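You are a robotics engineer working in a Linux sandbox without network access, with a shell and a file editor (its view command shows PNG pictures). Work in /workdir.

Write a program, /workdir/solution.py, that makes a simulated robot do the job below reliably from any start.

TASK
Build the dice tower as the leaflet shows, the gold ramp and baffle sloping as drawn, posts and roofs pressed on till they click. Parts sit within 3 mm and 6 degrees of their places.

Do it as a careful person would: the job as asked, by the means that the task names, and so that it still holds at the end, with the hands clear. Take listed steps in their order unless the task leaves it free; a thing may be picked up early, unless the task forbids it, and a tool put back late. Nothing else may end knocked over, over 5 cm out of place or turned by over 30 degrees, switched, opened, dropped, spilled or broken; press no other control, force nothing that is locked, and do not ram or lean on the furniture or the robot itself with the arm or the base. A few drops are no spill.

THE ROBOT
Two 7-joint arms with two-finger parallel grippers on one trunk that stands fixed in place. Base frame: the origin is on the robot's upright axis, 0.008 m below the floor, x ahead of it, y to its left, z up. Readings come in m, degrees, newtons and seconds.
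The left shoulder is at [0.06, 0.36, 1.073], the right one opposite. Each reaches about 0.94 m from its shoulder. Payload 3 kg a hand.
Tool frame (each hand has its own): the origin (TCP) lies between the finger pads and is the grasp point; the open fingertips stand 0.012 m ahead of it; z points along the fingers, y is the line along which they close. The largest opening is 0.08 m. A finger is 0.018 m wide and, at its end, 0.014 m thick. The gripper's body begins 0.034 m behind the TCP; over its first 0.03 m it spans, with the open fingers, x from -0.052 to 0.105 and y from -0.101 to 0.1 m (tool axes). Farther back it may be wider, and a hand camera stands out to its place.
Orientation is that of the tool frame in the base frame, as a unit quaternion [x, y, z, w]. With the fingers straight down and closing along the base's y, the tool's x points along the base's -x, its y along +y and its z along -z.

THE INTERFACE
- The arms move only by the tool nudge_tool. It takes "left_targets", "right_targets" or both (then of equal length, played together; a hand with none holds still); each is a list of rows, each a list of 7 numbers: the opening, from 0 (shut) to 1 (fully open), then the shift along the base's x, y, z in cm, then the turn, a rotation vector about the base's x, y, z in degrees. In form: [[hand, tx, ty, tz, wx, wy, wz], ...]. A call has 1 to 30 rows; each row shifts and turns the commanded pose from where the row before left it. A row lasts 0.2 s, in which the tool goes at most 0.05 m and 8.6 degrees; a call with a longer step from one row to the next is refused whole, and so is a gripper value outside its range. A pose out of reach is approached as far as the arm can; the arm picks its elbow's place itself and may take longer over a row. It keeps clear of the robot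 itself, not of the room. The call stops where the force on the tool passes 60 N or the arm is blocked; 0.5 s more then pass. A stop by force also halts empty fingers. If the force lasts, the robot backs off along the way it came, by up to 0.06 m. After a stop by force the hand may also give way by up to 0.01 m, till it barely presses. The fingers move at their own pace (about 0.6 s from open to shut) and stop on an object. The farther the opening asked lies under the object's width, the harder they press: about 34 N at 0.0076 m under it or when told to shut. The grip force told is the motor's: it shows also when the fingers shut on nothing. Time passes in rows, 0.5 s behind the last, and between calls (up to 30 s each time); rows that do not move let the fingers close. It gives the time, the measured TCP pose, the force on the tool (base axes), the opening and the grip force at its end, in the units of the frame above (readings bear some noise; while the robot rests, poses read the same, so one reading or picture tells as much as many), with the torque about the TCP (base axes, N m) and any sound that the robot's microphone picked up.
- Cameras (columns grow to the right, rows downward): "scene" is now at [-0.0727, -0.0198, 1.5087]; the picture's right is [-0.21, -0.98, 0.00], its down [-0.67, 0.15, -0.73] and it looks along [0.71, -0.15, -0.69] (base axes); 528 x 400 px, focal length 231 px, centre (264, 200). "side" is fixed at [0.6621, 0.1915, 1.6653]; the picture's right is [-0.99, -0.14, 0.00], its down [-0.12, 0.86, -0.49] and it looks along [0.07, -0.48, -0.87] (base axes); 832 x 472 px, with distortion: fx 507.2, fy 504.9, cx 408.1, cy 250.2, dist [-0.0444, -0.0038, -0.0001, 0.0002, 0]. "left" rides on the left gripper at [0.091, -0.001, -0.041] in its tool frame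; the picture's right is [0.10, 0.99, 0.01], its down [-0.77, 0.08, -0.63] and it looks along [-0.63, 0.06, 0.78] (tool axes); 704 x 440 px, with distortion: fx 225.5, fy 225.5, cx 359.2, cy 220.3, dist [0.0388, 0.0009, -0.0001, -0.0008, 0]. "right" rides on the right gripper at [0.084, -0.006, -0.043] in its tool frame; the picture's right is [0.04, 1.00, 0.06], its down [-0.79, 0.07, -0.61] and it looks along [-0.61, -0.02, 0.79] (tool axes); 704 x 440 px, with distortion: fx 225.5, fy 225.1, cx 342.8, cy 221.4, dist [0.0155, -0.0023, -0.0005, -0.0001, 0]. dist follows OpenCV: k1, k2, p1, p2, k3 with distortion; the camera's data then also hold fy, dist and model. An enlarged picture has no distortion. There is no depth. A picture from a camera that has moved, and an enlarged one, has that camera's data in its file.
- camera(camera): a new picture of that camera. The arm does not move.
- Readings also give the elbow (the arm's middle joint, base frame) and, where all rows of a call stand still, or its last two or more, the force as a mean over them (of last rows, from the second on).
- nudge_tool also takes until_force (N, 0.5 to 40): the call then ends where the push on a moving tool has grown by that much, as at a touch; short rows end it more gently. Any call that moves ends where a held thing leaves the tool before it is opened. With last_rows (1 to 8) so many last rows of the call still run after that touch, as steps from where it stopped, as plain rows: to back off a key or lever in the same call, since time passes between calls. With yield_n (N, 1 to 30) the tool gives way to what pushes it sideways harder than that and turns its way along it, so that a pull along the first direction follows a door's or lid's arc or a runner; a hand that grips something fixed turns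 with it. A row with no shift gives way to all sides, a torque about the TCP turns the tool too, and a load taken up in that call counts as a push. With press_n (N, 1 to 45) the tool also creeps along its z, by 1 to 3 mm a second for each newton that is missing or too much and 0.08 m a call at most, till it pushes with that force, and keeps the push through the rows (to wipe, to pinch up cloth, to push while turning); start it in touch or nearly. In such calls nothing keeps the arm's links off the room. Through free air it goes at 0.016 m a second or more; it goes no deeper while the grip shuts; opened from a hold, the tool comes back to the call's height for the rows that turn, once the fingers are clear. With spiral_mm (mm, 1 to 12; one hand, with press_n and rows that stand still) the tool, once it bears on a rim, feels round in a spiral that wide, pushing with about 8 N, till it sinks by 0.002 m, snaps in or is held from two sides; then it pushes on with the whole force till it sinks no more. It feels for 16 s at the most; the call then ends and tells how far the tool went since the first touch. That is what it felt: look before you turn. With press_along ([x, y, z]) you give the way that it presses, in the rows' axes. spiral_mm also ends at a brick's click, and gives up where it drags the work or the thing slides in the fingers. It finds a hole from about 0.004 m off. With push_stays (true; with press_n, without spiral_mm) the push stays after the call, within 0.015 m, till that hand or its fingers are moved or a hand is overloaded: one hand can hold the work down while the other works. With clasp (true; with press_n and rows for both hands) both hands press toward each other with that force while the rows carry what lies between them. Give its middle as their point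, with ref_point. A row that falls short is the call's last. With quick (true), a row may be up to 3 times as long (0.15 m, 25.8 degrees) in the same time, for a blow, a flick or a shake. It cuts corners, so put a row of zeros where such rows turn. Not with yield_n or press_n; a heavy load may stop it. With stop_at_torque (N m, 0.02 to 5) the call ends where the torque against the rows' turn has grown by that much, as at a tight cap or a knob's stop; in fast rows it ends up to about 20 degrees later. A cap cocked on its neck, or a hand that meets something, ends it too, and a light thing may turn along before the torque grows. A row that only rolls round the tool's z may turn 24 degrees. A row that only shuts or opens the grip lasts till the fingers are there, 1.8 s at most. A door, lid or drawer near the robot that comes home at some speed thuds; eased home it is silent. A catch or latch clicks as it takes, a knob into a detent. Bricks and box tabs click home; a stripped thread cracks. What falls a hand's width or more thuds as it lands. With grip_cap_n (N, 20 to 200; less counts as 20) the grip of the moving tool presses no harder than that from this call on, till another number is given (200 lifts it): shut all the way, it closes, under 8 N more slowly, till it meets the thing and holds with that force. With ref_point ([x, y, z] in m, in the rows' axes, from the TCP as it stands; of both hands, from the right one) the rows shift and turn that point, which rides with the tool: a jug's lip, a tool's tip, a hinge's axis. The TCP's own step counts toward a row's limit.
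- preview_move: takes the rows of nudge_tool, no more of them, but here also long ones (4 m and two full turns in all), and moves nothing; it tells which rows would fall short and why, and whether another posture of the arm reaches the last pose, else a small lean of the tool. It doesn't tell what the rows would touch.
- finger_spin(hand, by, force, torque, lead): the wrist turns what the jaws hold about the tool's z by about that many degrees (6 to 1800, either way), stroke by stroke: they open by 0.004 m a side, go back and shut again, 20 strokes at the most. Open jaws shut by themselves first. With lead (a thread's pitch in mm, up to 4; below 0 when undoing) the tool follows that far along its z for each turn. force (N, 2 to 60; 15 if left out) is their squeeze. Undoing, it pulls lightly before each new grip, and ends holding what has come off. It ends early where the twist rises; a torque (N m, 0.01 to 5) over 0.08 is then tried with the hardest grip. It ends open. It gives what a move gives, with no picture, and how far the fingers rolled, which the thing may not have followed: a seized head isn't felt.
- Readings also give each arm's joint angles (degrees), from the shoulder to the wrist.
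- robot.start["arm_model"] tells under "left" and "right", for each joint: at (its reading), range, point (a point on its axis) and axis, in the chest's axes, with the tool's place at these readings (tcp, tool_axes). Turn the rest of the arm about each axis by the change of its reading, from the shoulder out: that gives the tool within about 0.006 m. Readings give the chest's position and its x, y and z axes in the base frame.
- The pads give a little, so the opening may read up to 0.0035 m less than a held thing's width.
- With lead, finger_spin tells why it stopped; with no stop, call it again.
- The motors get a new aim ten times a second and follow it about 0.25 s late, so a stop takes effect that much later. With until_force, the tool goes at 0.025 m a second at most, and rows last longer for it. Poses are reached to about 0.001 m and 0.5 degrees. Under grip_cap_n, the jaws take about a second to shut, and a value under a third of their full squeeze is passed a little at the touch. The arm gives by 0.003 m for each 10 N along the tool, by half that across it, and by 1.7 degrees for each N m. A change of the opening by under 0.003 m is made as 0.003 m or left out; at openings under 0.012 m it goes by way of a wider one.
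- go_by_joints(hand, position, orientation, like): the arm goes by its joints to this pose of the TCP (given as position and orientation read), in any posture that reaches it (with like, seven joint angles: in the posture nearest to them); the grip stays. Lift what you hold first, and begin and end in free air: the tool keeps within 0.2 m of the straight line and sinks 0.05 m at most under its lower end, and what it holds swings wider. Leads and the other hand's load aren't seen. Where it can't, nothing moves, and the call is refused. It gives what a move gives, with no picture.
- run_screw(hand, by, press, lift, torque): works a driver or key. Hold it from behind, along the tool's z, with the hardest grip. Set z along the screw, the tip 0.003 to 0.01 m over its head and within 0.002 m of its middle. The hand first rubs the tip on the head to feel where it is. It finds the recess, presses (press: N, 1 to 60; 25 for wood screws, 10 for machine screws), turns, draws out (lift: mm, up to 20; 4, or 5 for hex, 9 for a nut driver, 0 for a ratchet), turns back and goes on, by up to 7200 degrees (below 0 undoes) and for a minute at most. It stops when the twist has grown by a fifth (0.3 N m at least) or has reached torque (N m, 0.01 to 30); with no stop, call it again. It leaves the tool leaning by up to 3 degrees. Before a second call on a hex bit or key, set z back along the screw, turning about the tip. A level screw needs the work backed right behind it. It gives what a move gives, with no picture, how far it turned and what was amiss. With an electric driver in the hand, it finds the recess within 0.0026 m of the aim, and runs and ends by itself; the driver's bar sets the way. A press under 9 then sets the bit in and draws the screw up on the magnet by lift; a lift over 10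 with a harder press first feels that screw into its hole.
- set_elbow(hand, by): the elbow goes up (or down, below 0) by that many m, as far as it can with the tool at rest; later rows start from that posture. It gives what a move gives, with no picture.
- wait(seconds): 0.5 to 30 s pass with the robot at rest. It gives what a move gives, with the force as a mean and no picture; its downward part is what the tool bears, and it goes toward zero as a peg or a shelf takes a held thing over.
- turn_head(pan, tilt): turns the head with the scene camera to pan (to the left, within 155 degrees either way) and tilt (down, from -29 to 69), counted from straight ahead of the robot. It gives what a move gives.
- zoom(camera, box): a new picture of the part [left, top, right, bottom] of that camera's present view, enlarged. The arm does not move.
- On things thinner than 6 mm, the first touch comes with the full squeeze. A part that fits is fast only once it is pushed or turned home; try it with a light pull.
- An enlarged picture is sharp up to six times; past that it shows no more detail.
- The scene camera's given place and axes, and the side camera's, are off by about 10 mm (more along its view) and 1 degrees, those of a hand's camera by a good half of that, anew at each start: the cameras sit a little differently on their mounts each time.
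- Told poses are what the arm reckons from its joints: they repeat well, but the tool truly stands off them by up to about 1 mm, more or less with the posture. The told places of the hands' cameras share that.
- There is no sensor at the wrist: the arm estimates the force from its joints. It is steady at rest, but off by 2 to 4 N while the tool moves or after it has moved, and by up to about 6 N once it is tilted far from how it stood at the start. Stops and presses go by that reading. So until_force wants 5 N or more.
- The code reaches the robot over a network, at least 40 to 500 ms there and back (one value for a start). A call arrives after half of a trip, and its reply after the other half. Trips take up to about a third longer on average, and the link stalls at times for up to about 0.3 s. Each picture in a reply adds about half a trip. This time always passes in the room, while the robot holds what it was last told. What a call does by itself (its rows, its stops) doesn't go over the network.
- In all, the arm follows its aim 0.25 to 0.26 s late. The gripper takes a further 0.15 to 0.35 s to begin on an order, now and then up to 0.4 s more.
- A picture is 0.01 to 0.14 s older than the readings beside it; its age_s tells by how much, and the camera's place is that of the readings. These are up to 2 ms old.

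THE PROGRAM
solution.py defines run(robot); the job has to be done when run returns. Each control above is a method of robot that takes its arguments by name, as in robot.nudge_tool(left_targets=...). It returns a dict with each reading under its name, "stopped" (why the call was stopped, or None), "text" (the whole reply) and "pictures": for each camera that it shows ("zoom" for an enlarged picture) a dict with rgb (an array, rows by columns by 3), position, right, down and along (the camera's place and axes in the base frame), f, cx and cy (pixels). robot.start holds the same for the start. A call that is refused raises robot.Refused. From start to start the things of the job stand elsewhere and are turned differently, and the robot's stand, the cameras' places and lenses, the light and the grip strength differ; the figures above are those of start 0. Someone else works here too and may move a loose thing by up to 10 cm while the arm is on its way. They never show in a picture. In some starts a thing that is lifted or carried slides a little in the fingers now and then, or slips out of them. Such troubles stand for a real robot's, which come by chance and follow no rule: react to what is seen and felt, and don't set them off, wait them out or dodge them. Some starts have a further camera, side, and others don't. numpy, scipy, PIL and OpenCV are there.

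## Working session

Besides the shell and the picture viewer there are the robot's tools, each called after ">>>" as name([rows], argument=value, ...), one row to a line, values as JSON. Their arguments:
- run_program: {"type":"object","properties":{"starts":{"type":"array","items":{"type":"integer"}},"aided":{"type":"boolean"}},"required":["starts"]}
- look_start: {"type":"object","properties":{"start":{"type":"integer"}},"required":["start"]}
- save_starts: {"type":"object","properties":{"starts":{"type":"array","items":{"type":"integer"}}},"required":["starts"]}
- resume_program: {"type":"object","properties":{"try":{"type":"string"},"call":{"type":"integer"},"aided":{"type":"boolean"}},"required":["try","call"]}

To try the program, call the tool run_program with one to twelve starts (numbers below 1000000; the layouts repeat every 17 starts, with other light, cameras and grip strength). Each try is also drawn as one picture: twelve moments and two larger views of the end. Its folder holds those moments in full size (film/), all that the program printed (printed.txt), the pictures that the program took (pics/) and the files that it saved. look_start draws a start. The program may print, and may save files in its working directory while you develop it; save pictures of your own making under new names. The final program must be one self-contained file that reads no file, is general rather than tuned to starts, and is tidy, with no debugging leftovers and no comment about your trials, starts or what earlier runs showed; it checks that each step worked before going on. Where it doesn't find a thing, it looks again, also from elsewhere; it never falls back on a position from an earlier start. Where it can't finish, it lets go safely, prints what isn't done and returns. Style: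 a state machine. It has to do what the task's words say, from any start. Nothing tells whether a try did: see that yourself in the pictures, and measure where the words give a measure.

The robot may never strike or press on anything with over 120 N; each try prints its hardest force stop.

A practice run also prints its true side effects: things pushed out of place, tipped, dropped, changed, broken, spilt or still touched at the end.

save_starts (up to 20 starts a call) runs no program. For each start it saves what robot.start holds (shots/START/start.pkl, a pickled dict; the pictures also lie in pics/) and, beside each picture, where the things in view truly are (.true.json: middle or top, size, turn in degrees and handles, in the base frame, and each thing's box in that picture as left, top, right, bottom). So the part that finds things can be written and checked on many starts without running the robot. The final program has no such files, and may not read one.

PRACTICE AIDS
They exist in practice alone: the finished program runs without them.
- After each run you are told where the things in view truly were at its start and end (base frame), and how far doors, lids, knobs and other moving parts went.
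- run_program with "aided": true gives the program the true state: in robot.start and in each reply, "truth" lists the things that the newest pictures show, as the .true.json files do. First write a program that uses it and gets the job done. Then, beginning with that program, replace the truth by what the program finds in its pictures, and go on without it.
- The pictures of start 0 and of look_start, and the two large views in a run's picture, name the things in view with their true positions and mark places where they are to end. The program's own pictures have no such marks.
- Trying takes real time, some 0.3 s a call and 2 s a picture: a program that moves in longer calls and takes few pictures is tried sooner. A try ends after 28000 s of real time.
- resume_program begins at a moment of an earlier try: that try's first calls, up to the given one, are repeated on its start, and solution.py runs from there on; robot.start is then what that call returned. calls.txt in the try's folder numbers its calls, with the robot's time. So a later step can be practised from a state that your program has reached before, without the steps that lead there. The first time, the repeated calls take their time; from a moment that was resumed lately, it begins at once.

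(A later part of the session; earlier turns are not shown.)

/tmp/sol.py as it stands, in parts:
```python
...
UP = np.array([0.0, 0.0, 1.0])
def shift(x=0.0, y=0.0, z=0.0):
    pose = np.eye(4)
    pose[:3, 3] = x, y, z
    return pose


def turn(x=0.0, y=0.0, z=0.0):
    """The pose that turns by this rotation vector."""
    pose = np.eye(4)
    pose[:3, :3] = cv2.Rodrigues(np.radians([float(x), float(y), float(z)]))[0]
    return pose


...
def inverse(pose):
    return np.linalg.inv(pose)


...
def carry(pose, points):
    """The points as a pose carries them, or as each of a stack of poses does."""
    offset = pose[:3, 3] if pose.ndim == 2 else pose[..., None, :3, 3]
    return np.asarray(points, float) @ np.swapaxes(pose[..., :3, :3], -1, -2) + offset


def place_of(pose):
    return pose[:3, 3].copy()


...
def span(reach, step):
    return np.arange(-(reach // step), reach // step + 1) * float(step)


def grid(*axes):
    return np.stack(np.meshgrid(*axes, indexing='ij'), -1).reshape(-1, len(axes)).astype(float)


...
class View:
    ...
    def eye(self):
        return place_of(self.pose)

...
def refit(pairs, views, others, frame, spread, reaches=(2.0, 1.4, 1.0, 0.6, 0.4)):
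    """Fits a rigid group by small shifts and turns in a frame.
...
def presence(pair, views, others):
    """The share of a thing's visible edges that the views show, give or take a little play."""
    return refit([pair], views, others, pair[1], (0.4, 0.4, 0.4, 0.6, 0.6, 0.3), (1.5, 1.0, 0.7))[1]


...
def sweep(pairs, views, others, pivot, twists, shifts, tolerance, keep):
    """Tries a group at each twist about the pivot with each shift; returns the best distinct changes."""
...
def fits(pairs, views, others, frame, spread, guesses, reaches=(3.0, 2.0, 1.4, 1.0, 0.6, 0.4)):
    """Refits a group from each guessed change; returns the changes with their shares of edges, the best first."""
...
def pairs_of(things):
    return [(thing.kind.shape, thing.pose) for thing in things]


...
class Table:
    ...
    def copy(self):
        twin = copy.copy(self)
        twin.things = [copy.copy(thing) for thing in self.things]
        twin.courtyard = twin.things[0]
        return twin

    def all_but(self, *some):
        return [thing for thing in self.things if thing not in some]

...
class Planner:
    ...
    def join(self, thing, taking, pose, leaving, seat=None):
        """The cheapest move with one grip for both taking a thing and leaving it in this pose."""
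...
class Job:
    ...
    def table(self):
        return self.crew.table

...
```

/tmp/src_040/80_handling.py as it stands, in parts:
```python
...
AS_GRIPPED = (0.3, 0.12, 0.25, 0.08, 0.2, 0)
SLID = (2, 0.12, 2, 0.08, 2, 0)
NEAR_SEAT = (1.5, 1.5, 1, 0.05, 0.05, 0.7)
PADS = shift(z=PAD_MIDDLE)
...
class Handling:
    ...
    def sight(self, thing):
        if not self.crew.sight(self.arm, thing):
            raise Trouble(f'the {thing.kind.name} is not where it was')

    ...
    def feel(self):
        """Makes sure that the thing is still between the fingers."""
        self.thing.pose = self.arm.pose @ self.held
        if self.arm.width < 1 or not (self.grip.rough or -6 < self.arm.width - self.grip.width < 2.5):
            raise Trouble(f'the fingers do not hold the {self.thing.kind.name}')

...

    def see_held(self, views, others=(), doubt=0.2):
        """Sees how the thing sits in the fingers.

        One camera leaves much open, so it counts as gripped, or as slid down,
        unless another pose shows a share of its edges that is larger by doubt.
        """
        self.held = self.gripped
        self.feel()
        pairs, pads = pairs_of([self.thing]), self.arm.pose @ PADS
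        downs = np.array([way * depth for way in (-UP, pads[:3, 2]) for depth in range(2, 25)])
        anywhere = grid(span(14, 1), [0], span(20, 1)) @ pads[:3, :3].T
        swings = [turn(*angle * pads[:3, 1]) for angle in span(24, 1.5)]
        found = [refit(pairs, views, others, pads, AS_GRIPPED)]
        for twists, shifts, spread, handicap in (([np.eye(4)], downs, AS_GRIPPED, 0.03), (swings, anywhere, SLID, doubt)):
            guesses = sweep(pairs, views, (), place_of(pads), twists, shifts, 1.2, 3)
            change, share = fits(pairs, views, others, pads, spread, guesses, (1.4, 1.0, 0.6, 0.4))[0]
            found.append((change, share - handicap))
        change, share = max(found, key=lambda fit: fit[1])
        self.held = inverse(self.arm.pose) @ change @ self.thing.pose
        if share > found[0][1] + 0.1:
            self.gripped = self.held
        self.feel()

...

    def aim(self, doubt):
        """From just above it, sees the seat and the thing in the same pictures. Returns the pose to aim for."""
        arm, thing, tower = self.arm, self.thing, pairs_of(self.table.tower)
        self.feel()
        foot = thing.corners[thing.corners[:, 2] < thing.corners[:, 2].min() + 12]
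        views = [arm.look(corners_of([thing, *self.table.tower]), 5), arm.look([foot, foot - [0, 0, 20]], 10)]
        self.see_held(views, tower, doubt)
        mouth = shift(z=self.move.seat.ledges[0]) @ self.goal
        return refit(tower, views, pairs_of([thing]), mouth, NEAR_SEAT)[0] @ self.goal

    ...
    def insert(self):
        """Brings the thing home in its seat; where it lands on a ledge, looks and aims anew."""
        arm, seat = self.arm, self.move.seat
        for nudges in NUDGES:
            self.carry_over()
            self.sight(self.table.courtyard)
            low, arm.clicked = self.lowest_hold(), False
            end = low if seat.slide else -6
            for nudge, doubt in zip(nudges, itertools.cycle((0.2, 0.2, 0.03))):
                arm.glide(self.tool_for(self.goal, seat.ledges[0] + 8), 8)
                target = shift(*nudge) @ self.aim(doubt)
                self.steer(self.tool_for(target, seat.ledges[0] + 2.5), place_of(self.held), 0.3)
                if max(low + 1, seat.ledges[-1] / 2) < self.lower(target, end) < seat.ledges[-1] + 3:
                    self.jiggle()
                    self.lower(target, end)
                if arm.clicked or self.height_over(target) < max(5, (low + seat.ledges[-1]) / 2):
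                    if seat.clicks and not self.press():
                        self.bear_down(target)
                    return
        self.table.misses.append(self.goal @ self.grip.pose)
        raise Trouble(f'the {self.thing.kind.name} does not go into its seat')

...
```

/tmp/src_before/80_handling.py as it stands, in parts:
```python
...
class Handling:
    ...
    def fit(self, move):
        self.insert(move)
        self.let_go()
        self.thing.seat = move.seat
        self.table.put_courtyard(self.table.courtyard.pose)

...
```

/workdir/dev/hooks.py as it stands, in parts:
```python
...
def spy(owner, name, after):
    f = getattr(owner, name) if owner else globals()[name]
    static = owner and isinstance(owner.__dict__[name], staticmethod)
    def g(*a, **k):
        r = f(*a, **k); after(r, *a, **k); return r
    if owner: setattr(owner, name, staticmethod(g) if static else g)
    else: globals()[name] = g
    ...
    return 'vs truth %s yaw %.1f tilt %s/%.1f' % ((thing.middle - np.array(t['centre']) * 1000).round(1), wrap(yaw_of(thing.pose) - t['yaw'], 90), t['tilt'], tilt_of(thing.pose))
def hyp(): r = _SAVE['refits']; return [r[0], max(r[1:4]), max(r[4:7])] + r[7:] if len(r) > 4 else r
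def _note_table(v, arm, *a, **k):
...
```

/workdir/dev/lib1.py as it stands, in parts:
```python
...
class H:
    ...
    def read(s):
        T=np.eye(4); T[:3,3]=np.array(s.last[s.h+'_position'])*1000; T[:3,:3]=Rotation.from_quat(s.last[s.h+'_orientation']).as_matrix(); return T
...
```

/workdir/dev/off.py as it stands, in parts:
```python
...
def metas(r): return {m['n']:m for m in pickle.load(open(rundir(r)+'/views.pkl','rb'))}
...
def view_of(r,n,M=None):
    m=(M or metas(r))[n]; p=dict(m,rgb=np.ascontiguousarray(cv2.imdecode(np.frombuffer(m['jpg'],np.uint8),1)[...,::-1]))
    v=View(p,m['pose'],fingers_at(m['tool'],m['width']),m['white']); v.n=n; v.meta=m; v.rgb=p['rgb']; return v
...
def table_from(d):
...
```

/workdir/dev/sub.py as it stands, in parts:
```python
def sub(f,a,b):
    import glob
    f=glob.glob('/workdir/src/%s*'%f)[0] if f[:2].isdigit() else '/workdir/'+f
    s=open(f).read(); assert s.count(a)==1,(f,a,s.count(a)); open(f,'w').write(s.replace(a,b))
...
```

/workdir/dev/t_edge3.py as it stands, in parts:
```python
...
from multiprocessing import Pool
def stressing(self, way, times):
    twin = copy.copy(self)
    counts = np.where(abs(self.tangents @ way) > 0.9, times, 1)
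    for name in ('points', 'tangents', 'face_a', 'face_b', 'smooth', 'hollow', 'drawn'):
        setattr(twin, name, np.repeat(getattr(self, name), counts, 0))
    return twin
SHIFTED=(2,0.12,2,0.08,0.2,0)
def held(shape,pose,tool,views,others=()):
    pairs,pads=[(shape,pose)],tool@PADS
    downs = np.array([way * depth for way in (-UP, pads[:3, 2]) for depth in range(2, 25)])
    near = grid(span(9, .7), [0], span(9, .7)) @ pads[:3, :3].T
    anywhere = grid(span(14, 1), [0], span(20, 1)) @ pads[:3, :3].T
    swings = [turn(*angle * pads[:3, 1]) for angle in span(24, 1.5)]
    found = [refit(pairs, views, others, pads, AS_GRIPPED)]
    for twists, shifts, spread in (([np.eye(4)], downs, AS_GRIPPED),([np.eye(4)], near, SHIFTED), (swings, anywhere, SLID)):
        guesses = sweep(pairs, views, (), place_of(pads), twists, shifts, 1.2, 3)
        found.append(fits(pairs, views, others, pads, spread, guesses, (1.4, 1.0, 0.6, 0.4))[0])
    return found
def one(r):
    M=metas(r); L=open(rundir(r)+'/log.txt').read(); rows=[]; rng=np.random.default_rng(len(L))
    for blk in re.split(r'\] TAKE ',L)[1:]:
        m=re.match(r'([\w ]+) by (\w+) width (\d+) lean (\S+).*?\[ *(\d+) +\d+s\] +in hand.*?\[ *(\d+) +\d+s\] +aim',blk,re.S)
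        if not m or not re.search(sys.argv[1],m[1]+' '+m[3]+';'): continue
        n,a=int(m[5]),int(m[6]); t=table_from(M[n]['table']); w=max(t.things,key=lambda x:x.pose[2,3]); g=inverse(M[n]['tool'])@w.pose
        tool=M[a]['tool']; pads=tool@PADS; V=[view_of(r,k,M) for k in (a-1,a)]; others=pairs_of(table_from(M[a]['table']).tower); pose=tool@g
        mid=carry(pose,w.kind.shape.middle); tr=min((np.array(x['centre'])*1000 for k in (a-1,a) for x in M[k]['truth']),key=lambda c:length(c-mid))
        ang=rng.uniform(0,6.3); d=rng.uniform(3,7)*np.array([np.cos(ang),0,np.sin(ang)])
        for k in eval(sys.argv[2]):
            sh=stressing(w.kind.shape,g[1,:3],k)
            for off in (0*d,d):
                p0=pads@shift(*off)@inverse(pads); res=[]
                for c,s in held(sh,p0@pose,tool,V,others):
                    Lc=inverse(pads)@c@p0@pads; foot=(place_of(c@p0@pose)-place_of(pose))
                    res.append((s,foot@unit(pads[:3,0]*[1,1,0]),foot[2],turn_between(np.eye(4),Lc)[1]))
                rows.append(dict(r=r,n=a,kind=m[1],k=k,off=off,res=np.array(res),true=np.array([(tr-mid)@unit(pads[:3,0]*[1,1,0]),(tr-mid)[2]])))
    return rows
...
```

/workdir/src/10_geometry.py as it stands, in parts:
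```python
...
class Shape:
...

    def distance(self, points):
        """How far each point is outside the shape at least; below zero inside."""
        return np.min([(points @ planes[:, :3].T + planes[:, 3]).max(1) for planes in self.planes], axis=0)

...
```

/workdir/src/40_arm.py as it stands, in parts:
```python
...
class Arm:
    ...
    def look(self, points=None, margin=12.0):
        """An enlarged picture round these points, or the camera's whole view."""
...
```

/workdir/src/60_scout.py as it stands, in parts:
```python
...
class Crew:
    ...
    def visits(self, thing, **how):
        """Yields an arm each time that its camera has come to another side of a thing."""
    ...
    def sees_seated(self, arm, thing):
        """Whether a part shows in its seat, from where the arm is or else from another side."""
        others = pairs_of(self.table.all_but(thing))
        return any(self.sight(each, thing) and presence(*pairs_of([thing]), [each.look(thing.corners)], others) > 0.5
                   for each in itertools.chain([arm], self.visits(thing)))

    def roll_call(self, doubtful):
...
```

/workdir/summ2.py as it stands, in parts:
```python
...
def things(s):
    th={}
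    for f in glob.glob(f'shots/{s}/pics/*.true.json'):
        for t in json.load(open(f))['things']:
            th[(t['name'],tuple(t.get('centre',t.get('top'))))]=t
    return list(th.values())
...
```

```bash
cd /workdir && cat > dev/t_edge4.py <<'EOF'
import pickle,sys,numpy as np
np.set_printoptions(suppress=True,precision=2,linewidth=200)
R=[x for x in pickle.load(open(sys.argv[1],'rb')) if np.linalg.norm(x['true']-[0,-.7])<2.5]
for k in sorted({x['k'] for x in R}):
  for H in ((0,.03,9,.2),(0,.03,.08,.2),(0,.03,.12,.2),(0,.06,.12,.3),(0,.06,.16,.3),(0,.06,.08,9),(0,.03,.03,9)):
    s='k %2d %-24s'%(k,H)
    for moved in (0,1):
        X=[x for x in R if x['k']==k and x['off'].any()==moved]
        B=np.array([x['res'][(x['res'][:,0]-H).argmax()] for x in X])
        s+=' | n %d x>1.2: %2d x>2: %2d z>3: %2d rot>2: %2d rms %.2f'%(len(B),(abs(B[:,1])>1.2).sum(),(abs(B[:,1])>2).sum(),(abs(B[:,2])>3).sum(),(abs(B[:,3])>2).sum(),np.sqrt(np.mean(np.minimum(B[:,1]**2,4))))
    print(s)
  for moved in (0,1):
    S=np.array([x['res'][:,0] for x in R if x['k']==k and x['off'].any()==moved]); print('   shares',np.percentile(S[:,0],[0,5,50,95,100]),'gain',np.percentile(S[:,2]-S[:,0],[0,5,50,95,100]),'swing over shift',np.percentile(S[:,3]-S[:,:3].max(1),[50,95,100]))
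EOF
python3 dev/t_edge4.py /tmp/edge.pkl
```

```text
k  1 (0, 0.03, 9, 0.2)        | n 112 x>1.2:  0 x>2:  0 z>3:  4 rot>2:  0 rms 0.29 | n 112 x>1.2: 90 x>2: 73 z>3: 54 rot>2:  1 rms 1.73
k  1 (0, 0.03, 0.08, 0.2)     | n 112 x>1.2:  0 x>2:  0 z>3:  4 rot>2:  0 rms 0.29 | n 112 x>1.2: 77 x>2: 57 z>3: 35 rot>2:  0 rms 1.60
k  1 (0, 0.03, 0.12, 0.2)     | n 112 x>1.2:  0 x>2:  0 z>3:  4 rot>2:  0 rms 0.29 | n 112 x>1.2: 84 x>2: 66 z>3: 44 rot>2:  0 rms 1.67
k  1 (0, 0.06, 0.12, 0.3)     | n 112 x>1.2:  0 x>2:  0 z>3:  1 rot>2:  0 rms 0.29 | n 112 x>1.2: 82 x>2: 64 z>3: 45 rot>2:  0 rms 1.66
k  1 (0, 0.06, 0.16, 0.3)     | n 112 x>1.2:  0 x>2:  0 z>3:  1 rot>2:  0 rms 0.29 | n 112 x>1.2: 85 x>2: 68 z>3: 49 rot>2:  0 rms 1.69
k  1 (0, 0.06, 0.08, 9)       | n 112 x>1.2:  0 x>2:  0 z>3:  1 rot>2:  0 rms 0.29 | n 112 x>1.2: 77 x>2: 58 z>3: 37 rot>2:  0 rms 1.61
k  1 (0, 0.03, 0.03, 9)       | n 112 x>1.2: 12 x>2: 12 z>3:  7 rot>2:  0 rms 0.70 | n 112 x>1.2: 69 x>2: 56 z>3: 28 rot>2:  0 rms 1.56
   shares [0.6  0.67 0.82 0.92 0.97] gain [-0.1  -0.05  0.    0.05  0.07] swing over shift [-0.01  0.03  0.06]
   shares [0.45 0.52 0.73 0.87 0.92] gain [-0.03  0.    0.08  0.24  0.3 ] swing over shift [-0.01  0.03  0.08]
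k  6 (0, 0.03, 9, 0.2)        | n 112 x>1.2:  0 x>2:  0 z>3:  2 rot>2:  0 rms 0.33 | n 112 x>1.2: 82 x>2: 68 z>3: 59 rot>2:  6 rms 1.69
k  6 (0, 0.03, 0.08, 0.2)     | n 112 x>1.2:  0 x>2:  0 z>3:  2 rot>2:  0 rms 0.33 | n 112 x>1.2: 44 x>2: 38 z>3: 27 rot>2:  0 rms 1.28
k  6 (0, 0.03, 0.12, 0.2)     | n 112 x>1.2:  0 x>2:  0 z>3:  2 rot>2:  0 rms 0.33 | n 112 x>1.2: 61 x>2: 51 z>3: 39 rot>2:  0 rms 1.48
k  6 (0, 0.06, 0.12, 0.3)     | n 112 x>1.2:  0 x>2:  0 z>3:  1 rot>2:  0 rms 0.32 | n 112 x>1.2: 58 x>2: 47 z>3: 34 rot>2:  0 rms 1.43
k  6 (0, 0.06, 0.16, 0.3)     | n 112 x>1.2:  0 x>2:  0 z>3:  1 rot>2:  0 rms 0.32 | n 112 x>1.2: 72 x>2: 61 z>3: 43 rot>2:  0 rms 1.59
k  6 (0, 0.06, 0.08, 9)       | n 112 x>1.2:  0 x>2:  0 z>3:  1 rot>2:  0 rms 0.32 | n 112 x>1.2: 43 x>2: 37 z>3: 23 rot>2:  0 rms 1.27
k  6 (0, 0.03, 0.03, 9)       | n 112 x>1.2:  6 x>2:  6 z>3:  5 rot>2:  0 rms 0.56 | n 112 x>1.2: 31 x>2: 27 z>3: 19 rot>2:  0 rms 1.09
   shares [0.6  0.67 0.82 0.91 0.95] gain [-0.13 -0.06  0.01  0.04  0.1 ] swing over shift [-0.01  0.02  0.06]
   shares [0.43 0.5  0.69 0.82 0.88] gain [0.01 0.03 0.13 0.26 0.35] swing over shift [-0.    0.03  0.06]
k 14 (0, 0.03, 9, 0.2)        | n 112 x>1.2:  0 x>2:  0 z>3:  1 rot>2:  0 rms 0.36 | n 112 x>1.2: 74 x>2: 64 z>3: 66 rot>2:  8 rms 1.61
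k 14 (0, 0.03, 0.08, 0.2)     | n 112 x>1.2:  0 x>2:  0 z>3:  1 rot>2:  0 rms 0.36 | n 112 x>1.2: 24 x>2: 23 z>3: 21 rot>2:  0 rms 1.00
k 14 (0, 0.03, 0.12, 0.2)     | n 112 x>1.2:  0 x>2:  0 z>3:  1 rot>2:  0 rms 0.36 | n 112 x>1.2: 42 x>2: 38 z>3: 33 rot>2:  0 rms 1.25
k 14 (0, 0.06, 0.12, 0.3)     | n 112 x>1.2:  0 x>2:  0 z>3:  1 rot>2:  0 rms 0.36 | n 112 x>1.2: 39 x>2: 33 z>3: 28 rot>2:  0 rms 1.20
k 14 (0, 0.06, 0.16, 0.3)     | n 112 x>1.2:  0 x>2:  0 z>3:  1 rot>2:  0 rms 0.36 | n 112 x>1.2: 56 x>2: 48 z>3: 40 rot>2:  0 rms 1.41
k 14 (0, 0.06, 0.08, 9)       | n 112 x>1.2:  0 x>2:  0 z>3:  1 rot>2:  0 rms 0.36 | n 112 x>1.2: 23 x>2: 20 z>3: 17 rot>2:  0 rms 0.95
k 14 (0, 0.03, 0.03, 9)       | n 112 x>1.2:  4 x>2:  4 z>3:  5 rot>2:  0 rms 0.52 | n 112 x>1.2: 19 x>2: 17 z>3: 15 rot>2:  0 rms 0.88
   shares [0.58 0.62 0.82 0.91 0.98] gain [-0.12 -0.05  0.    0.04  0.07] swing over shift [-0.01  0.03  0.07]
   shares [0.38 0.48 0.63 0.77 0.83] gain [0.01 0.06 0.16 0.3  0.37] swing over shift [-0.    0.05  0.06]
```

```bash
cd /workdir && python3 - <<'EOF'
import pickle,numpy as np
np.set_printoptions(suppress=True,precision=2,linewidth=200)
R=[x for x in pickle.load(open('/tmp/edge.pkl','rb')) if x['k']==14]
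for a,b in zip(R[::2],R[1::2]):
    B=b['res'][(b['res'][:,0]-(0,.06,.08,9)).argmax()]
    if abs(B[1])>1.2: print(a['r'],a['n'],a['kind'][:4],'true',a['true'].round(),'off',b['off'][::2].round(1),'right %.2f'%a['res'][0,0],'gripped %.2f'%b['res'][0,0],'down',b['res'][1,:3],'shift',b['res'][2,:3])
EOF
cd dev && python3 t_edge3.py 'wall 4;' '(35,)' /tmp/edge2.pkl 032 021 && python3 t_edge4.py /tmp/edge2.pkl
```

```text
032_start2016 318 gate true [ 1. -0.] off [-1.1  4.7] right 0.77 gripped 0.63 down [  0.55  -1.54 -10.33] shift [ 0.8  -4.15 -3.22]
032_start2016 480 wind true [ 0. -1.] off [3.8 3.3] right 0.74 gripped 0.47 down [  0.53   3.72 -17.1 ] shift [ 0.69 -4.46 -7.34]
032_start2017 384 plai true [-1. -1.] off [ 4.3 -1.3] right 0.61 gripped 0.55 down [ 0.63  4.37 -6.66] shift [0.64 8.43 0.18]
032_start2018 523 plai true [-1. -1.] off [-1.6  3.2] right 0.70 gripped 0.64 down [ 0.65 -2.53 -4.73] shift [ 0.73  3.64 -6.56]
032_start2018 549 plai true [-1. -0.] off [-2.1 -5.1] right 0.76 gripped 0.59 down [ 0.66 -1.49 -2.46] shift [ 0.72  5.74 -1.57]
032_start2018 853 wind true [-1. -0.] off [-3.9  3.6] right 0.86 gripped 0.66 down [ 0.7  -4.58 -5.72] shift [0.86 3.92 1.14]
021_start20 336 plai true [ 0. -0.] off [ 3.4 -1.6] right 0.70 gripped 0.62 down [ 0.66  2.91 -8.55] shift [ 0.66 -0.8  -1.73]
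021_start22 414 wind true [-1. -1.] off [ 5.3 -3.8] right 0.75 gripped 0.64 down [ 0.77  5.51 -1.73] shift [ 0.76  1.68 -6.2 ]
021_start24 242 plai true [ 1. -2.] off [2.3 2.8] right 0.84 gripped 0.63 down [  0.57   2.12 -20.67] shift [ 0.8  -6.44 -4.65]
021_start24 268 plai true [ 0. -2.] off [4.6 0.6] right 0.82 gripped 0.54 down [ 0.48  4.37 -2.22] shift [ 0.75 -5.16 -7.56]
021_start24 295 plai true [ 1. -2.] off [-4.1 -2.5] right 0.75 gripped 0.60 down [ 0.69 -5.2  -5.49] shift [ 0.72 -1.35 -1.63]
021_start25 273 plai true [-1. -0.] off [ 4.1 -2.7] right 0.67 gripped 0.46 down [ 0.49  3.84 -7.14] shift [ 0.59 12.66  7.88]
021_start25 436 wind true [-1. -0.] off [4.9 3.8] right 0.84 gripped 0.72 down [ 0.58  4.87 -8.04] shift [ 0.73  3.18 -4.51]
021_start27 299 plai true [-0. -1.] off [-1.1 -5. ] right 0.58 gripped 0.51 down [ 0.55 -1.17 -3.13] shift [ 0.52  5.7  -3.83]
021_start27 326 plai true [ 0. -1.] off [-4.6  0.6] right 0.75 gripped 0.64 down [ 0.78 -4.02 -6.46] shift [ 0.78 -3.94 -6.37]
021_start27 476 wind true [ 0. -2.] off [-3.8  4.3] right 0.87 gripped 0.79 down [ 0.8  -4.27 -7.23] shift [ 0.87 -0.2  -1.56]
021_start28 396 wind true [-0.  0.] off [5.5 0.4] right 0.82 gripped 0.77 down [ 0.76  4.41 -6.31] shift [ 0.84 -4.76 -7.2 ]
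021_start30 294 gate true [ 1. -0.] off [0.1 4.3] right 0.85 gripped 0.61 down [ 0.59  0.37 -6.48] shift [ 0.85  1.23 -0.1 ]
021_start30 342 plai true [1. 0.] off [ 1.2 -4.6] right 0.62 gripped 0.57 down [0.61 0.95 0.75] shift [0.67 9.28 4.11]
021_start30 422 wind true [ 1. -1.] off [ 1.8 -3. ] right 0.71 gripped 0.67 down [ 0.73  0.37 -0.07] shift [ 0.73  0.12 -0.44]
021_start31 277 plai true [ 0. -0.] off [-2.9  5.5] right 0.87 gripped 0.82 down [  0.72  -2.44 -16.4 ] shift [0.87 0.43 0.43]
021_start31 408 wind true [ 0. -0.] off [-4.9 -0.2] right 0.82 gripped 0.71 down [ 0.82 -3.84 -5.57] shift [ 0.83 -0.05 -0.51]
021_start32 451 wind true [-1. -1.] off [2.4 3.8] right 0.87 gripped 0.61 down [ 0.65  2.55 -8.8 ] shift [ 0.81 -3.92 -5.91]
230
k 35 (0, 0.03, 9, 0.2)        | n 112 x>1.2:  0 x>2:  0 z>3:  0 rot>2:  0 rms 0.38 | n 112 x>1.2: 67 x>2: 52 z>3: 61 rot>2: 14 rms 1.53
k 35 (0, 0.03, 0.08, 0.2)     | n 112 x>1.2:  0 x>2:  0 z>3:  0 rot>2:  0 rms 0.38 | n 112 x>1.2: 24 x>2: 18 z>3: 17 rot>2:  0 rms 0.95
k 35 (0, 0.03, 0.12, 0.2)     | n 112 x>1.2:  0 x>2:  0 z>3:  0 rot>2:  0 rms 0.38 | n 112 x>1.2: 27 x>2: 20 z>3: 23 rot>2:  1 rms 1.01
k 35 (0, 0.06, 0.12, 0.3)     | n 112 x>1.2:  0 x>2:  0 z>3:  0 rot>2:  0 rms 0.39 | n 112 x>1.2: 27 x>2: 21 z>3: 21 rot>2:  0 rms 1.02
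k 35 (0, 0.06, 0.16, 0.3)     | n 112 x>1.2:  0 x>2:  0 z>3:  0 rot>2:  0 rms 0.39 | n 112 x>1.2: 31 x>2: 23 z>3: 26 rot>2:  0 rms 1.08
k 35 (0, 0.06, 0.08, 9)       | n 112 x>1.2:  0 x>2:  0 z>3:  0 rot>2:  0 rms 0.39 | n 112 x>1.2: 20 x>2: 15 z>3: 13 rot>2:  0 rms 0.89
k 35 (0, 0.03, 0.03, 9)       | n 112 x>1.2:  6 x>2:  5 z>3:  4 rot>2:  0 rms 0.58 | n 112 x>1.2: 15 x>2: 11 z>3:  7 rot>2:  0 rms 0.79
   shares [0.53 0.57 0.81 0.91 0.95] gain [-0.12 -0.03  0.    0.05  0.16] swing over shift [-0.02  0.04  0.09]
   shares [0.31 0.39 0.56 0.75 0.87] gain [-0.03  0.04  0.22  0.38  0.45] swing over shift [-0.01  0.05  0.11]
```

```bash
cd /workdir/dev && python3 - <<'EOF'
s=open('t_edge3.py').read()
s=s.replace("def held(shape,pose,tool,views,others=()):","def held(shape,pose,tool,views,others=(),step=.7,tol=1.2,keep=3):")
s=s.replace("span(9, .7), [0], span(9, .7)","span(7.6, step), [0], span(7.6, step)")
s=s.replace(""", (swings, anywhere, SLID)):
        guesses = sweep(pairs, views, (), place_of(pads), twists, shifts, 1.2, 3)""",""")[1:]:
        guesses = sweep(pairs, views, (), place_of(pads), twists, shifts, tol, keep)""")
s=s.replace("    return found\n","    return [found[0],found[0],found[1],found[0]]\n")
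s=s.replace("g[1,:3],k)","g[1,:3],k[0])").replace("tool,V,others):","tool,V,others,*k[1:]):")
open('t_edge5.py','w').write(s)
EOF
time python3 t_edge5.py 'wall 4;' '((20,.75,1.2,3),(20,1,1,6),(20,1.5,1.2,8),(20,1.25,.8,10))' /tmp/edge2.pkl 032 021 && python3 t_edge4.py /tmp/edge2.pkl | grep -E '0.08, 9|0.03, 9\)|shares'
```

```text
920
real	1m25.870s
user	2m34.541s
sys	0m5.162s
Traceback (most recent call last):
  File "/workdir/dev/t_edge4.py", line 6, in <module>
    s='k %2d %-24s'%(k,H)
      ~~~~~~~~~~~~~^~~~~~
TypeError: %d format: a real number is required, not tuple
```

```bash
cd /workdir/dev && sed -i "s/'k %2d %-24s'/'k %s %-24s'/" t_edge4.py && python3 t_edge4.py /tmp/edge2.pkl | grep -E '0.08, 9|0.03, 9\)|shares' | sed 's/swing over.*//'
```

```text
k (20, 0.75, 1.2, 3) (0, 0.06, 0.08, 9)       | n 112 x>1.2:  0 x>2:  0 z>3:  0 rot>2:  0 rms 0.37 | n 112 x>1.2: 18 x>2: 13 z>3: 12 rot>2:  0 rms 0.84
k (20, 0.75, 1.2, 3) (0, 0.03, 0.03, 9)       | n 112 x>1.2:  2 x>2:  2 z>3:  2 rot>2:  0 rms 0.45 | n 112 x>1.2: 14 x>2: 11 z>3: 10 rot>2:  0 rms 0.78
   shares [0.56 0.62 0.81 0.91 0.96] gain [-0.09 -0.06  0.    0.03  0.09] 
   shares [0.36 0.45 0.6  0.77 0.84] gain [0.01 0.06 0.18 0.33 0.4 ] 
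k (20, 1, 1, 6) (0, 0.06, 0.08, 9)       | n 112 x>1.2:  0 x>2:  0 z>3:  0 rot>2:  0 rms 0.37 | n 112 x>1.2: 14 x>2: 12 z>3:  9 rot>2:  0 rms 0.79
k (20, 1, 1, 6) (0, 0.03, 0.03, 9)       | n 112 x>1.2:  3 x>2:  3 z>3:  3 rot>2:  0 rms 0.49 | n 112 x>1.2: 10 x>2:  9 z>3:  7 rot>2:  0 rms 0.71
   shares [0.56 0.62 0.81 0.91 0.96] gain [-0.08 -0.03  0.    0.04  0.06] 
   shares [0.36 0.45 0.6  0.77 0.84] gain [0.02 0.06 0.19 0.34 0.4 ] 
k (20, 1.25, 0.8, 10) (0, 0.06, 0.08, 9)       | n 112 x>1.2:  0 x>2:  0 z>3:  0 rot>2:  0 rms 0.37 | n 112 x>1.2: 15 x>2: 11 z>3: 11 rot>2:  0 rms 0.78
k (20, 1.25, 0.8, 10) (0, 0.03, 0.03, 9)       | n 112 x>1.2:  3 x>2:  3 z>3:  3 rot>2:  0 rms 0.49 | n 112 x>1.2: 12 x>2: 11 z>3:  7 rot>2:  0 rms 0.74
   shares [0.56 0.62 0.81 0.91 0.96] gain [-0.1  -0.04  0.    0.04  0.07] 
   shares [0.36 0.45 0.6  0.77 0.84] gain [0.02 0.06 0.18 0.34 0.4 ] 
k (20, 1.5, 1.2, 8) (0, 0.06, 0.08, 9)       | n 112 x>1.2:  0 x>2:  0 z>3:  0 rot>2:  0 rms 0.37 | n 112 x>1.2: 16 x>2: 13 z>3: 13 rot>2:  0 rms 0.83
k (20, 1.5, 1.2, 8) (0, 0.03, 0.03, 9)       | n 112 x>1.2:  4 x>2:  4 z>3:  4 rot>2:  0 rms 0.53 | n 112 x>1.2: 13 x>2: 12 z>3:  9 rot>2:  0 rms 0.78
   shares [0.56 0.62 0.81 0.91 0.96] gain [-0.06 -0.03  0.    0.03  0.06] 
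   shares [0.36 0.45 0.6  0.77 0.84] gain [0.02 0.07 0.19 0.34 0.4 ] 
```

```bash
cd /workdir/dev && sed -i 's/span(9, .7), \[0\], span(9, .7)/span(8, 1), [0], span(8, 1)/; s/twists, shifts, 1.2, 3)/twists, shifts, 1.2, 4)/' t_edge3.py && time python3 t_edge3.py '(post|ramp|baffle|crown|roof|wall 6)' '(1,)' /tmp/edge3.pkl 032 021_start2 && python3 - <<'EOF'
import pickle,sys,numpy as np
np.set_printoptions(suppress=True,precision=2,linewidth=200)
R=[x for x in pickle.load(open('/tmp/edge3.pkl','rb')) if np.linalg.norm(x['true']-[0,-.7])<2.5]
for k in sorted({x['kind'][-4:] for x in R}):
  for H in ((0,.03,9,.2),(0,.04,.08,.2),(0,.04,.12,.25),(0,.04,.08,.12),(0,.03,9,.03)):
    s='k %s %-24s'%(k,H)
    for moved in (0,1):
        X=[x for x in R if x['kind'][-4:]==k and x['off'].any()==moved]
        B=np.array([x['res'][(x['res'][:,0]-H).argmax()] for x in X])
        s+=' | n %d x>1.2: %2d x>2: %2d z>3: %2d rot>2: %2d rms %.2f'%(len(B),(abs(B[:,1])>1.2).sum(),(abs(B[:,1])>2).sum(),(abs(B[:,2])>3).sum(),(abs(B[:,3])>2).sum(),np.sqrt(np.mean(np.minimum(B[:,1]**2,4))))
    print(s)
EOF
```

```text
402
k ffle (0, 0.03, 9, 0.2)        | n 15 x>1.2:  0 x>2:  0 z>3:  0 rot>2:  0 rms 0.30 | n 15 x>1.2:  0 x>2:  0 z>3:  0 rot>2:  0 rms 0.32
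k ffle (0, 0.04, 0.08, 0.2)     | n 15 x>1.2:  0 x>2:  0 z>3:  0 rot>2:  0 rms 0.30 | n 15 x>1.2:  0 x>2:  0 z>3:  0 rot>2:  0 rms 0.32
k ffle (0, 0.04, 0.12, 0.25)    | n 15 x>1.2:  0 x>2:  0 z>3:  0 rot>2:  0 rms 0.30 | n 15 x>1.2:  0 x>2:  0 z>3:  0 rot>2:  0 rms 0.32
k ffle (0, 0.04, 0.08, 0.12)    | n 15 x>1.2:  0 x>2:  0 z>3:  0 rot>2:  0 rms 0.30 | n 15 x>1.2:  0 x>2:  0 z>3:  0 rot>2:  0 rms 0.32
k ffle (0, 0.03, 9, 0.03)       | n 15 x>1.2:  0 x>2:  0 z>3:  0 rot>2:  0 rms 0.30 | n 15 x>1.2:  0 x>2:  0 z>3:  0 rot>2:  0 rms 0.32
k post (0, 0.03, 9, 0.2)        | n 63 x>1.2:  1 x>2:  0 z>3:  0 rot>2:  0 rms 0.45 | n 63 x>1.2: 19 x>2: 10 z>3: 11 rot>2:  2 rms 1.16
k post (0, 0.04, 0.08, 0.2)     | n 63 x>1.2:  0 x>2:  0 z>3:  0 rot>2:  0 rms 0.42 | n 63 x>1.2:  6 x>2:  2 z>3:  3 rot>2:  0 rms 0.78
k post (0, 0.04, 0.12, 0.25)    | n 63 x>1.2:  1 x>2:  0 z>3:  0 rot>2:  0 rms 0.45 | n 63 x>1.2:  6 x>2:  2 z>3:  5 rot>2:  0 rms 0.79
k post (0, 0.04, 0.08, 0.12)    | n 63 x>1.2:  0 x>2:  0 z>3:  0 rot>2:  0 rms 0.42 | n 63 x>1.2:  6 x>2:  2 z>3:  3 rot>2:  0 rms 0.78
k post (0, 0.03, 9, 0.03)       | n 63 x>1.2:  0 x>2:  0 z>3:  0 rot>2:  0 rms 0.42 | n 63 x>1.2:  5 x>2:  3 z>3:  1 rot>2:  2 rms 0.67
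k ramp (0, 0.03, 9, 0.2)        | n 16 x>1.2:  0 x>2:  0 z>3:  0 rot>2:  0 rms 0.41 | n 16 x>1.2:  5 x>2:  4 z>3:  0 rot>2:  1 rms 1.15
k ramp (0, 0.04, 0.08, 0.2)     | n 16 x>1.2:  0 x>2:  0 z>3:  0 rot>2:  0 rms 0.41 | n 16 x>1.2:  1 x>2:  0 z>3:  0 rot>2:  0 rms 0.71
k ramp (0, 0.04, 0.12, 0.25)    | n 16 x>1.2:  0 x>2:  0 z>3:  0 rot>2:  0 rms 0.41 | n 16 x>1.2:  1 x>2:  0 z>3:  0 rot>2:  0 rms 0.71
k ramp (0, 0.04, 0.08, 0.12)    | n 16 x>1.2:  0 x>2:  0 z>3:  0 rot>2:  0 rms 0.46 | n 16 x>1.2:  0 x>2:  0 z>3:  0 rot>2:  0 rms 0.66
k ramp (0, 0.03, 9, 0.03)       | n 16 x>1.2:  4 x>2:  2 z>3:  0 rot>2:  1 rms 0.93 | n 16 x>1.2:  3 x>2:  2 z>3:  0 rot>2:  1 rms 0.95
k rown (0, 0.03, 9, 0.2)        | n 15 x>1.2:  0 x>2:  0 z>3:  0 rot>2:  0 rms 0.21 | n 15 x>1.2:  0 x>2:  0 z>3:  0 rot>2:  0 rms 0.21
k rown (0, 0.04, 0.08, 0.2)     | n 15 x>1.2:  0 x>2:  0 z>3:  0 rot>2:  0 rms 0.21 | n 15 x>1.2:  0 x>2:  0 z>3:  0 rot>2:  0 rms 0.21
k rown (0, 0.04, 0.12, 0.25)    | n 15 x>1.2:  0 x>2:  0 z>3:  0 rot>2:  0 rms 0.21 | n 15 x>1.2:  0 x>2:  0 z>3:  0 rot>2:  0 rms 0.21
k rown (0, 0.04, 0.08, 0.12)    | n 15 x>1.2:  0 x>2:  0 z>3:  0 rot>2:  0 rms 0.21 | n 15 x>1.2:  0 x>2:  0 z>3:  0 rot>2:  0 rms 0.21
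k rown (0, 0.03, 9, 0.03)       | n 15 x>1.2:  0 x>2:  0 z>3:  0 rot>2:  0 rms 0.21 | n 15 x>1.2:  0 x>2:  0 z>3:  0 rot>2:  0 rms 0.21
k wall (0, 0.03, 9, 0.2)        | n 27 x>1.2:  0 x>2:  0 z>3:  0 rot>2:  0 rms 0.48 | n 27 x>1.2:  9 x>2:  4 z>3:  1 rot>2: 12 rms 1.21
k wall (0, 0.04, 0.08, 0.2)     | n 27 x>1.2:  2 x>2:  2 z>3:  0 rot>2:  0 rms 0.74 | n 27 x>1.2:  8 x>2:  1 z>3:  0 rot>2:  0 rms 1.02
k wall (0, 0.04, 0.12, 0.25)    | n 27 x>1.2:  0 x>2:  0 z>3:  0 rot>2:  0 rms 0.47 | n 27 x>1.2:  8 x>2:  1 z>3:  0 rot>2:  0 rms 1.02
k wall (0, 0.04, 0.08, 0.12)    | n 27 x>1.2:  2 x>2:  1 z>3:  0 rot>2:  2 rms 0.74 | n 27 x>1.2:  8 x>2:  1 z>3:  0 rot>2:  5 rms 1.05
k wall (0, 0.03, 9, 0.03)       | n 27 x>1.2: 10 x>2:  3 z>3:  1 rot>2: 13 rms 1.18 | n 27 x>1.2: 11 x>2:  3 z>3:  1 rot>2: 16 rms 1.23
real	4m1.231s
user	7m39.622s
sys	0m5.448s
```

```bash
cd /workdir/dev && python3 - <<'EOF'
import pickle,sys,numpy as np
R=[x for x in pickle.load(open('/tmp/edge3.pkl','rb')) if x['kind']=='roof']
print(np.median([x['true'] for x in R],0))
for H in ((0,.03,9,.2),(0,.04,.12,.25),(0,.027,.08,.17),(0,.016,.05,.1)):
    s='%-24s'%(H,)
    for moved in (0,1):
        X=[x for x in R if x['off'].any()==moved]
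        B=np.array([x['res'][(x['res'][:,0]-H).argmax()] for x in X])
        s+=' | n %d x>1.2: %2d x>2: %2d z>3: %2d rot>2: %2d rms %.2f'%(len(B),(abs(B[:,1])>1.2).sum(),(abs(B[:,1])>2).sum(),(abs(B[:,2])>3).sum(),(abs(B[:,3])>2).sum(),np.sqrt(np.mean(np.minimum(B[:,1]**2,4))))
    print(s)
EOF
cat > t_seated.py <<'EOF'
from off import *
import re
rows={}
for r in sorted(glob.glob('/workdir/runs/032*')):
    M=metas(r); L=open(r+'/log.txt').read()
    for m in re.finditer(r'\[ *(\d+) +\d+s\] +seated ([\w ]+) \[',L):
        n=int(m[1]); t=table_from(M[n]['table']); v=view_of(r,n,M)
        prev=[k for k in M if k<n-1 and 'table' in M[k] and len(table_from(M[k]['table']).tower)<len(t.tower)][-1]
        i=[i for i,(a,b) in enumerate(zip(M[n]['table']['things'],M[prev]['table']['things'])) if a[2] is not None and b[2] is None][0]
        w=t.things[i]; o=pairs_of(t.all_but(w))
        p=[presence((w.kind.shape,shift(z=z)@w.pose),[v],o) for z in (0,5)]
        rows.setdefault(m[2][-4:],[]).append((abs(carry(inverse(w.pose),v.eye)[0]),p[0],p[0]-p[1]))
for k,x in rows.items():
    print(k,' '.join('%.0f:%.2f/%.2f'%y for y in sorted(x)))
EOF
python3 t_seated.py
```

```text
[ -0.09817436 -31.61967445]
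(0, 0.03, 9, 0.2)        | n 60 x>1.2:  3 x>2:  1 z>3:  0 rot>2:  0 rms 0.51 | n 60 x>1.2: 11 x>2:  3 z>3:  0 rot>2:  1 rms 0.89
(0, 0.04, 0.12, 0.25)    | n 60 x>1.2:  7 x>2:  1 z>3:  0 rot>2:  0 rms 0.61 | n 60 x>1.2: 10 x>2:  3 z>3:  0 rot>2:  0 rms 0.88
(0, 0.027, 0.08, 0.17)   | n 60 x>1.2:  7 x>2:  1 z>3:  0 rot>2:  0 rms 0.62 | n 60 x>1.2: 10 x>2:  3 z>3:  0 rot>2:  0 rms 0.88
(0, 0.016, 0.05, 0.1)    | n 60 x>1.2:  8 x>2:  1 z>3:  0 rot>2:  0 rms 0.68 | n 60 x>1.2: 10 x>2:  3 z>3:  0 rot>2:  0 rms 0.87
ramp 67:0.99/0.64 69:1.00/0.68 69:0.99/0.63 70:1.00/0.41 73:0.98/0.62 77:1.00/0.61 78:1.00/0.65 79:0.99/0.63 82:0.94/0.62
wall 0:0.76/0.02 0:0.99/0.20 1:0.90/0.05 1:0.99/0.14 1:0.82/0.01 1:0.98/0.14 1:0.99/0.10 1:0.99/0.11 2:0.89/-0.01 2:0.93/0.08 2:0.89/-0.01 2:0.90/-0.01 2:0.99/0.15 2:0.86/0.05 2:0.92/0.01 3:0.90/0.01 3:0.88/0.02 3:0.95/0.05 3:0.94/0.02 3:1.00/0.05 4:0.84/0.01 4:0.80/0.07 4:0.76/0.00 4:0.93/0.05 5:0.71/-0.02 5:0.78/0.02 5:0.86/0.06 6:0.83/-0.01 6:0.87/0.05 6:0.81/0.07 6:0.77/-0.04 6:0.74/0.06 6:0.76/0.04 6:0.84/0.08 7:0.79/0.03 7:0.81/0.08 7:0.81/0.10 7:0.73/0.14 7:0.81/0.12 7:0.64/-0.09 9:0.64/-0.12 9:0.95/0.44 13:0.63/0.05 14:0.65/0.22 14:0.67/0.21 14:0.62/0.13 34:0.66/0.17 64:0.68/0.18 68:0.60/0.24 91:0.76/0.61 92:0.76/0.61 93:0.99/0.80 94:0.63/0.45 95:0.69/0.50 96:0.78/0.53 100:0.80/0.39 101:0.81/0.62 103:0.82/0.65 103:0.86/0.62 104:0.80/0.64 107:0.82/0.68 110:0.83/0.68 111:0.79/0.59 124:0.82/0.68
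ffle 76:0.93/0.64 86:0.91/0.60 87:0.87/0.55 90:0.89/0.58 92:0.94/0.68 97:0.87/0.57 97:0.95/0.60 98:0.89/0.57
rown 81:0.84/0.52 84:0.82/0.56 85:0.66/0.48 87:0.80/0.52 88:0.72/0.47 91:0.79/0.57 94:0.86/0.55 96:0.82/0.51
```

```bash
cd /workdir/dev && python3 - <<'EOF'
from sub import sub
sub('10','''    def distance(self, points):
        """How far each point is outside''','''    def stressing(self, way, times):
        """This shape with the edges that run this way counting so many times."""
        twin, counts = copy.copy(self), np.where(abs(self.tangents @ way) > 0.9, times, 1)
        for name in ('points', 'tangents', 'face_a', 'face_b', 'smooth', 'hollow', 'drawn'):
            setattr(twin, name, np.repeat(getattr(self, name), counts, 0))
        return twin

    def distance(self, points):
        """How far each point is outside''')
sub('80','''SLID = (2, 0.12, 2, 0.08, 2, 0)
''','''SHIFTED = (2, 0.12, 2, 0.08, 0.2, 0)
SWUNG = (2, 0.12, 2, 0.08, 2, 0)
''')
s=open('/workdir/src/80_handling.py').read()
a=s.index('    def see_held('); b=s.index('        change, share = max(found, key=lambda fit: fit[1])')
s=s[:a]+'''    def see_held(self, views, others=(), trust=1.0):
        """Sees how the thing sits in the fingers.

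        One camera leaves much open, so the thing counts as gripped unless it shows more of its edges as slid down,
        shifted or swung, by margins that grow with trust. A pinched wall is seen edge-on, and only its ends tell.
        """
        self.held = self.gripped
        self.feel()
        shape, pads, still = self.thing.kind.shape, self.arm.pose @ PADS, [np.eye(4)]
        pairs = [(shape.stressing(self.held[1, :3], 20) if self.grip.width < 5 else shape, self.thing.pose)]
        down = np.array([way * depth for way in (-UP, pads[:3, 2]) for depth in range(2, 25)])
        near, far = (grid(span(x, 1), [0], span(z, 1)) @ pads[:3, :3].T for x, z in ((8, 8), (14, 20)))
        swings = [turn(*angle * pads[:3, 1]) for angle in span(24, 1.5)]
        found = [refit(pairs, views, others, pads, AS_GRIPPED)]
        for twists, shifts, spread, margin in ((still, down, AS_GRIPPED, 0.04), (still, near, SHIFTED, 0.11),
                                               (swings, far, SWUNG, 0.25)):
            guesses = sweep(pairs, views, (), place_of(pads), twists, shifts, 1.1, 4)
            change, share = fits(pairs, views, others, pads, spread, guesses, (1.4, 1.0, 0.6, 0.4))[0]
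            found.append((change, share - trust * margin))
'''+s[b:]
s=s.replace('def aim(self, doubt):','def aim(self, trust):').replace('self.see_held(views, tower, doubt)','self.see_held(views, tower, trust)')
s=s.replace('for nudge, doubt in zip(nudges, itertools.cycle((0.2, 0.2, 0.03))):','for nudge, trust in zip(nudges, itertools.cycle((1.0, 0.6, 0.35))):').replace('self.aim(doubt)','self.aim(trust)')
open('/workdir/src/80_handling.py','w').write(s)
sub('60','''        """Whether a part shows in its seat, from where the arm is or else from another side."""
        others = pairs_of(self.table.all_but(thing))
        return any(self.sight(each, thing) and presence(*pairs_of([thing]), [each.look(thing.corners)], others) > 0.5
                   for each in itertools.chain([arm], self.visits(thing)))
''','''        """Whether a part shows in its seat rather than above it, from where the arm is or else from another side."""
        others = pairs_of(self.table.all_but(thing))
        for each in itertools.chain([arm], self.visits(thing, distance=240, slants=(6, 18, 34))):
            if self.sight(each, thing):
                views = [each.look(thing.corners)]
                seated, raised = (presence((thing.kind.shape, shift(z=z) @ thing.pose), views, others) for z in (0, 5))
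                if seated > max(0.5, raised + 0.16):
                    return True
        return False
''')
EOF
grep -n doubt ../src/*.py; python3 - <<'EOF'
s=open('/workdir/dev/run_job.py').read()
s=s.replace("def hyp(): r = _SAVE['refits']; return [r[0], max(r[1:4]), max(r[4:7])] + r[7:] if len(r) > 4 else r","spy(None, 'fits', lambda r, *a, **k: _SAVE.setdefault('best', []).append(round(r[0][1], 2)))\ndef hyp(): r = _SAVE['refits']; return [r[0], *_SAVE['best'][-3:], r[-1]] if len(r) > 4 else r")
open('/workdir/dev/run_job.py','w').write(s)
EOF
cd /workdir && dev/build.sh dev/run_job.py
```

```text
../src/60_scout.py:414:    def roll_call(self, doubtful):
../src/60_scout.py:415:        """Looks at everything again and seeks the parts that aren't there; the doubtful one in any case."""
../src/60_scout.py:420:        for part in sorted(table.loose(*table.kit.parts), key=lambda part: part is not doubtful):
../src/60_scout.py:421:            if part is doubtful or not (part.rack or any(self.sight(arm, part) for arm in self.visits(part))):
import ok 2.5
```

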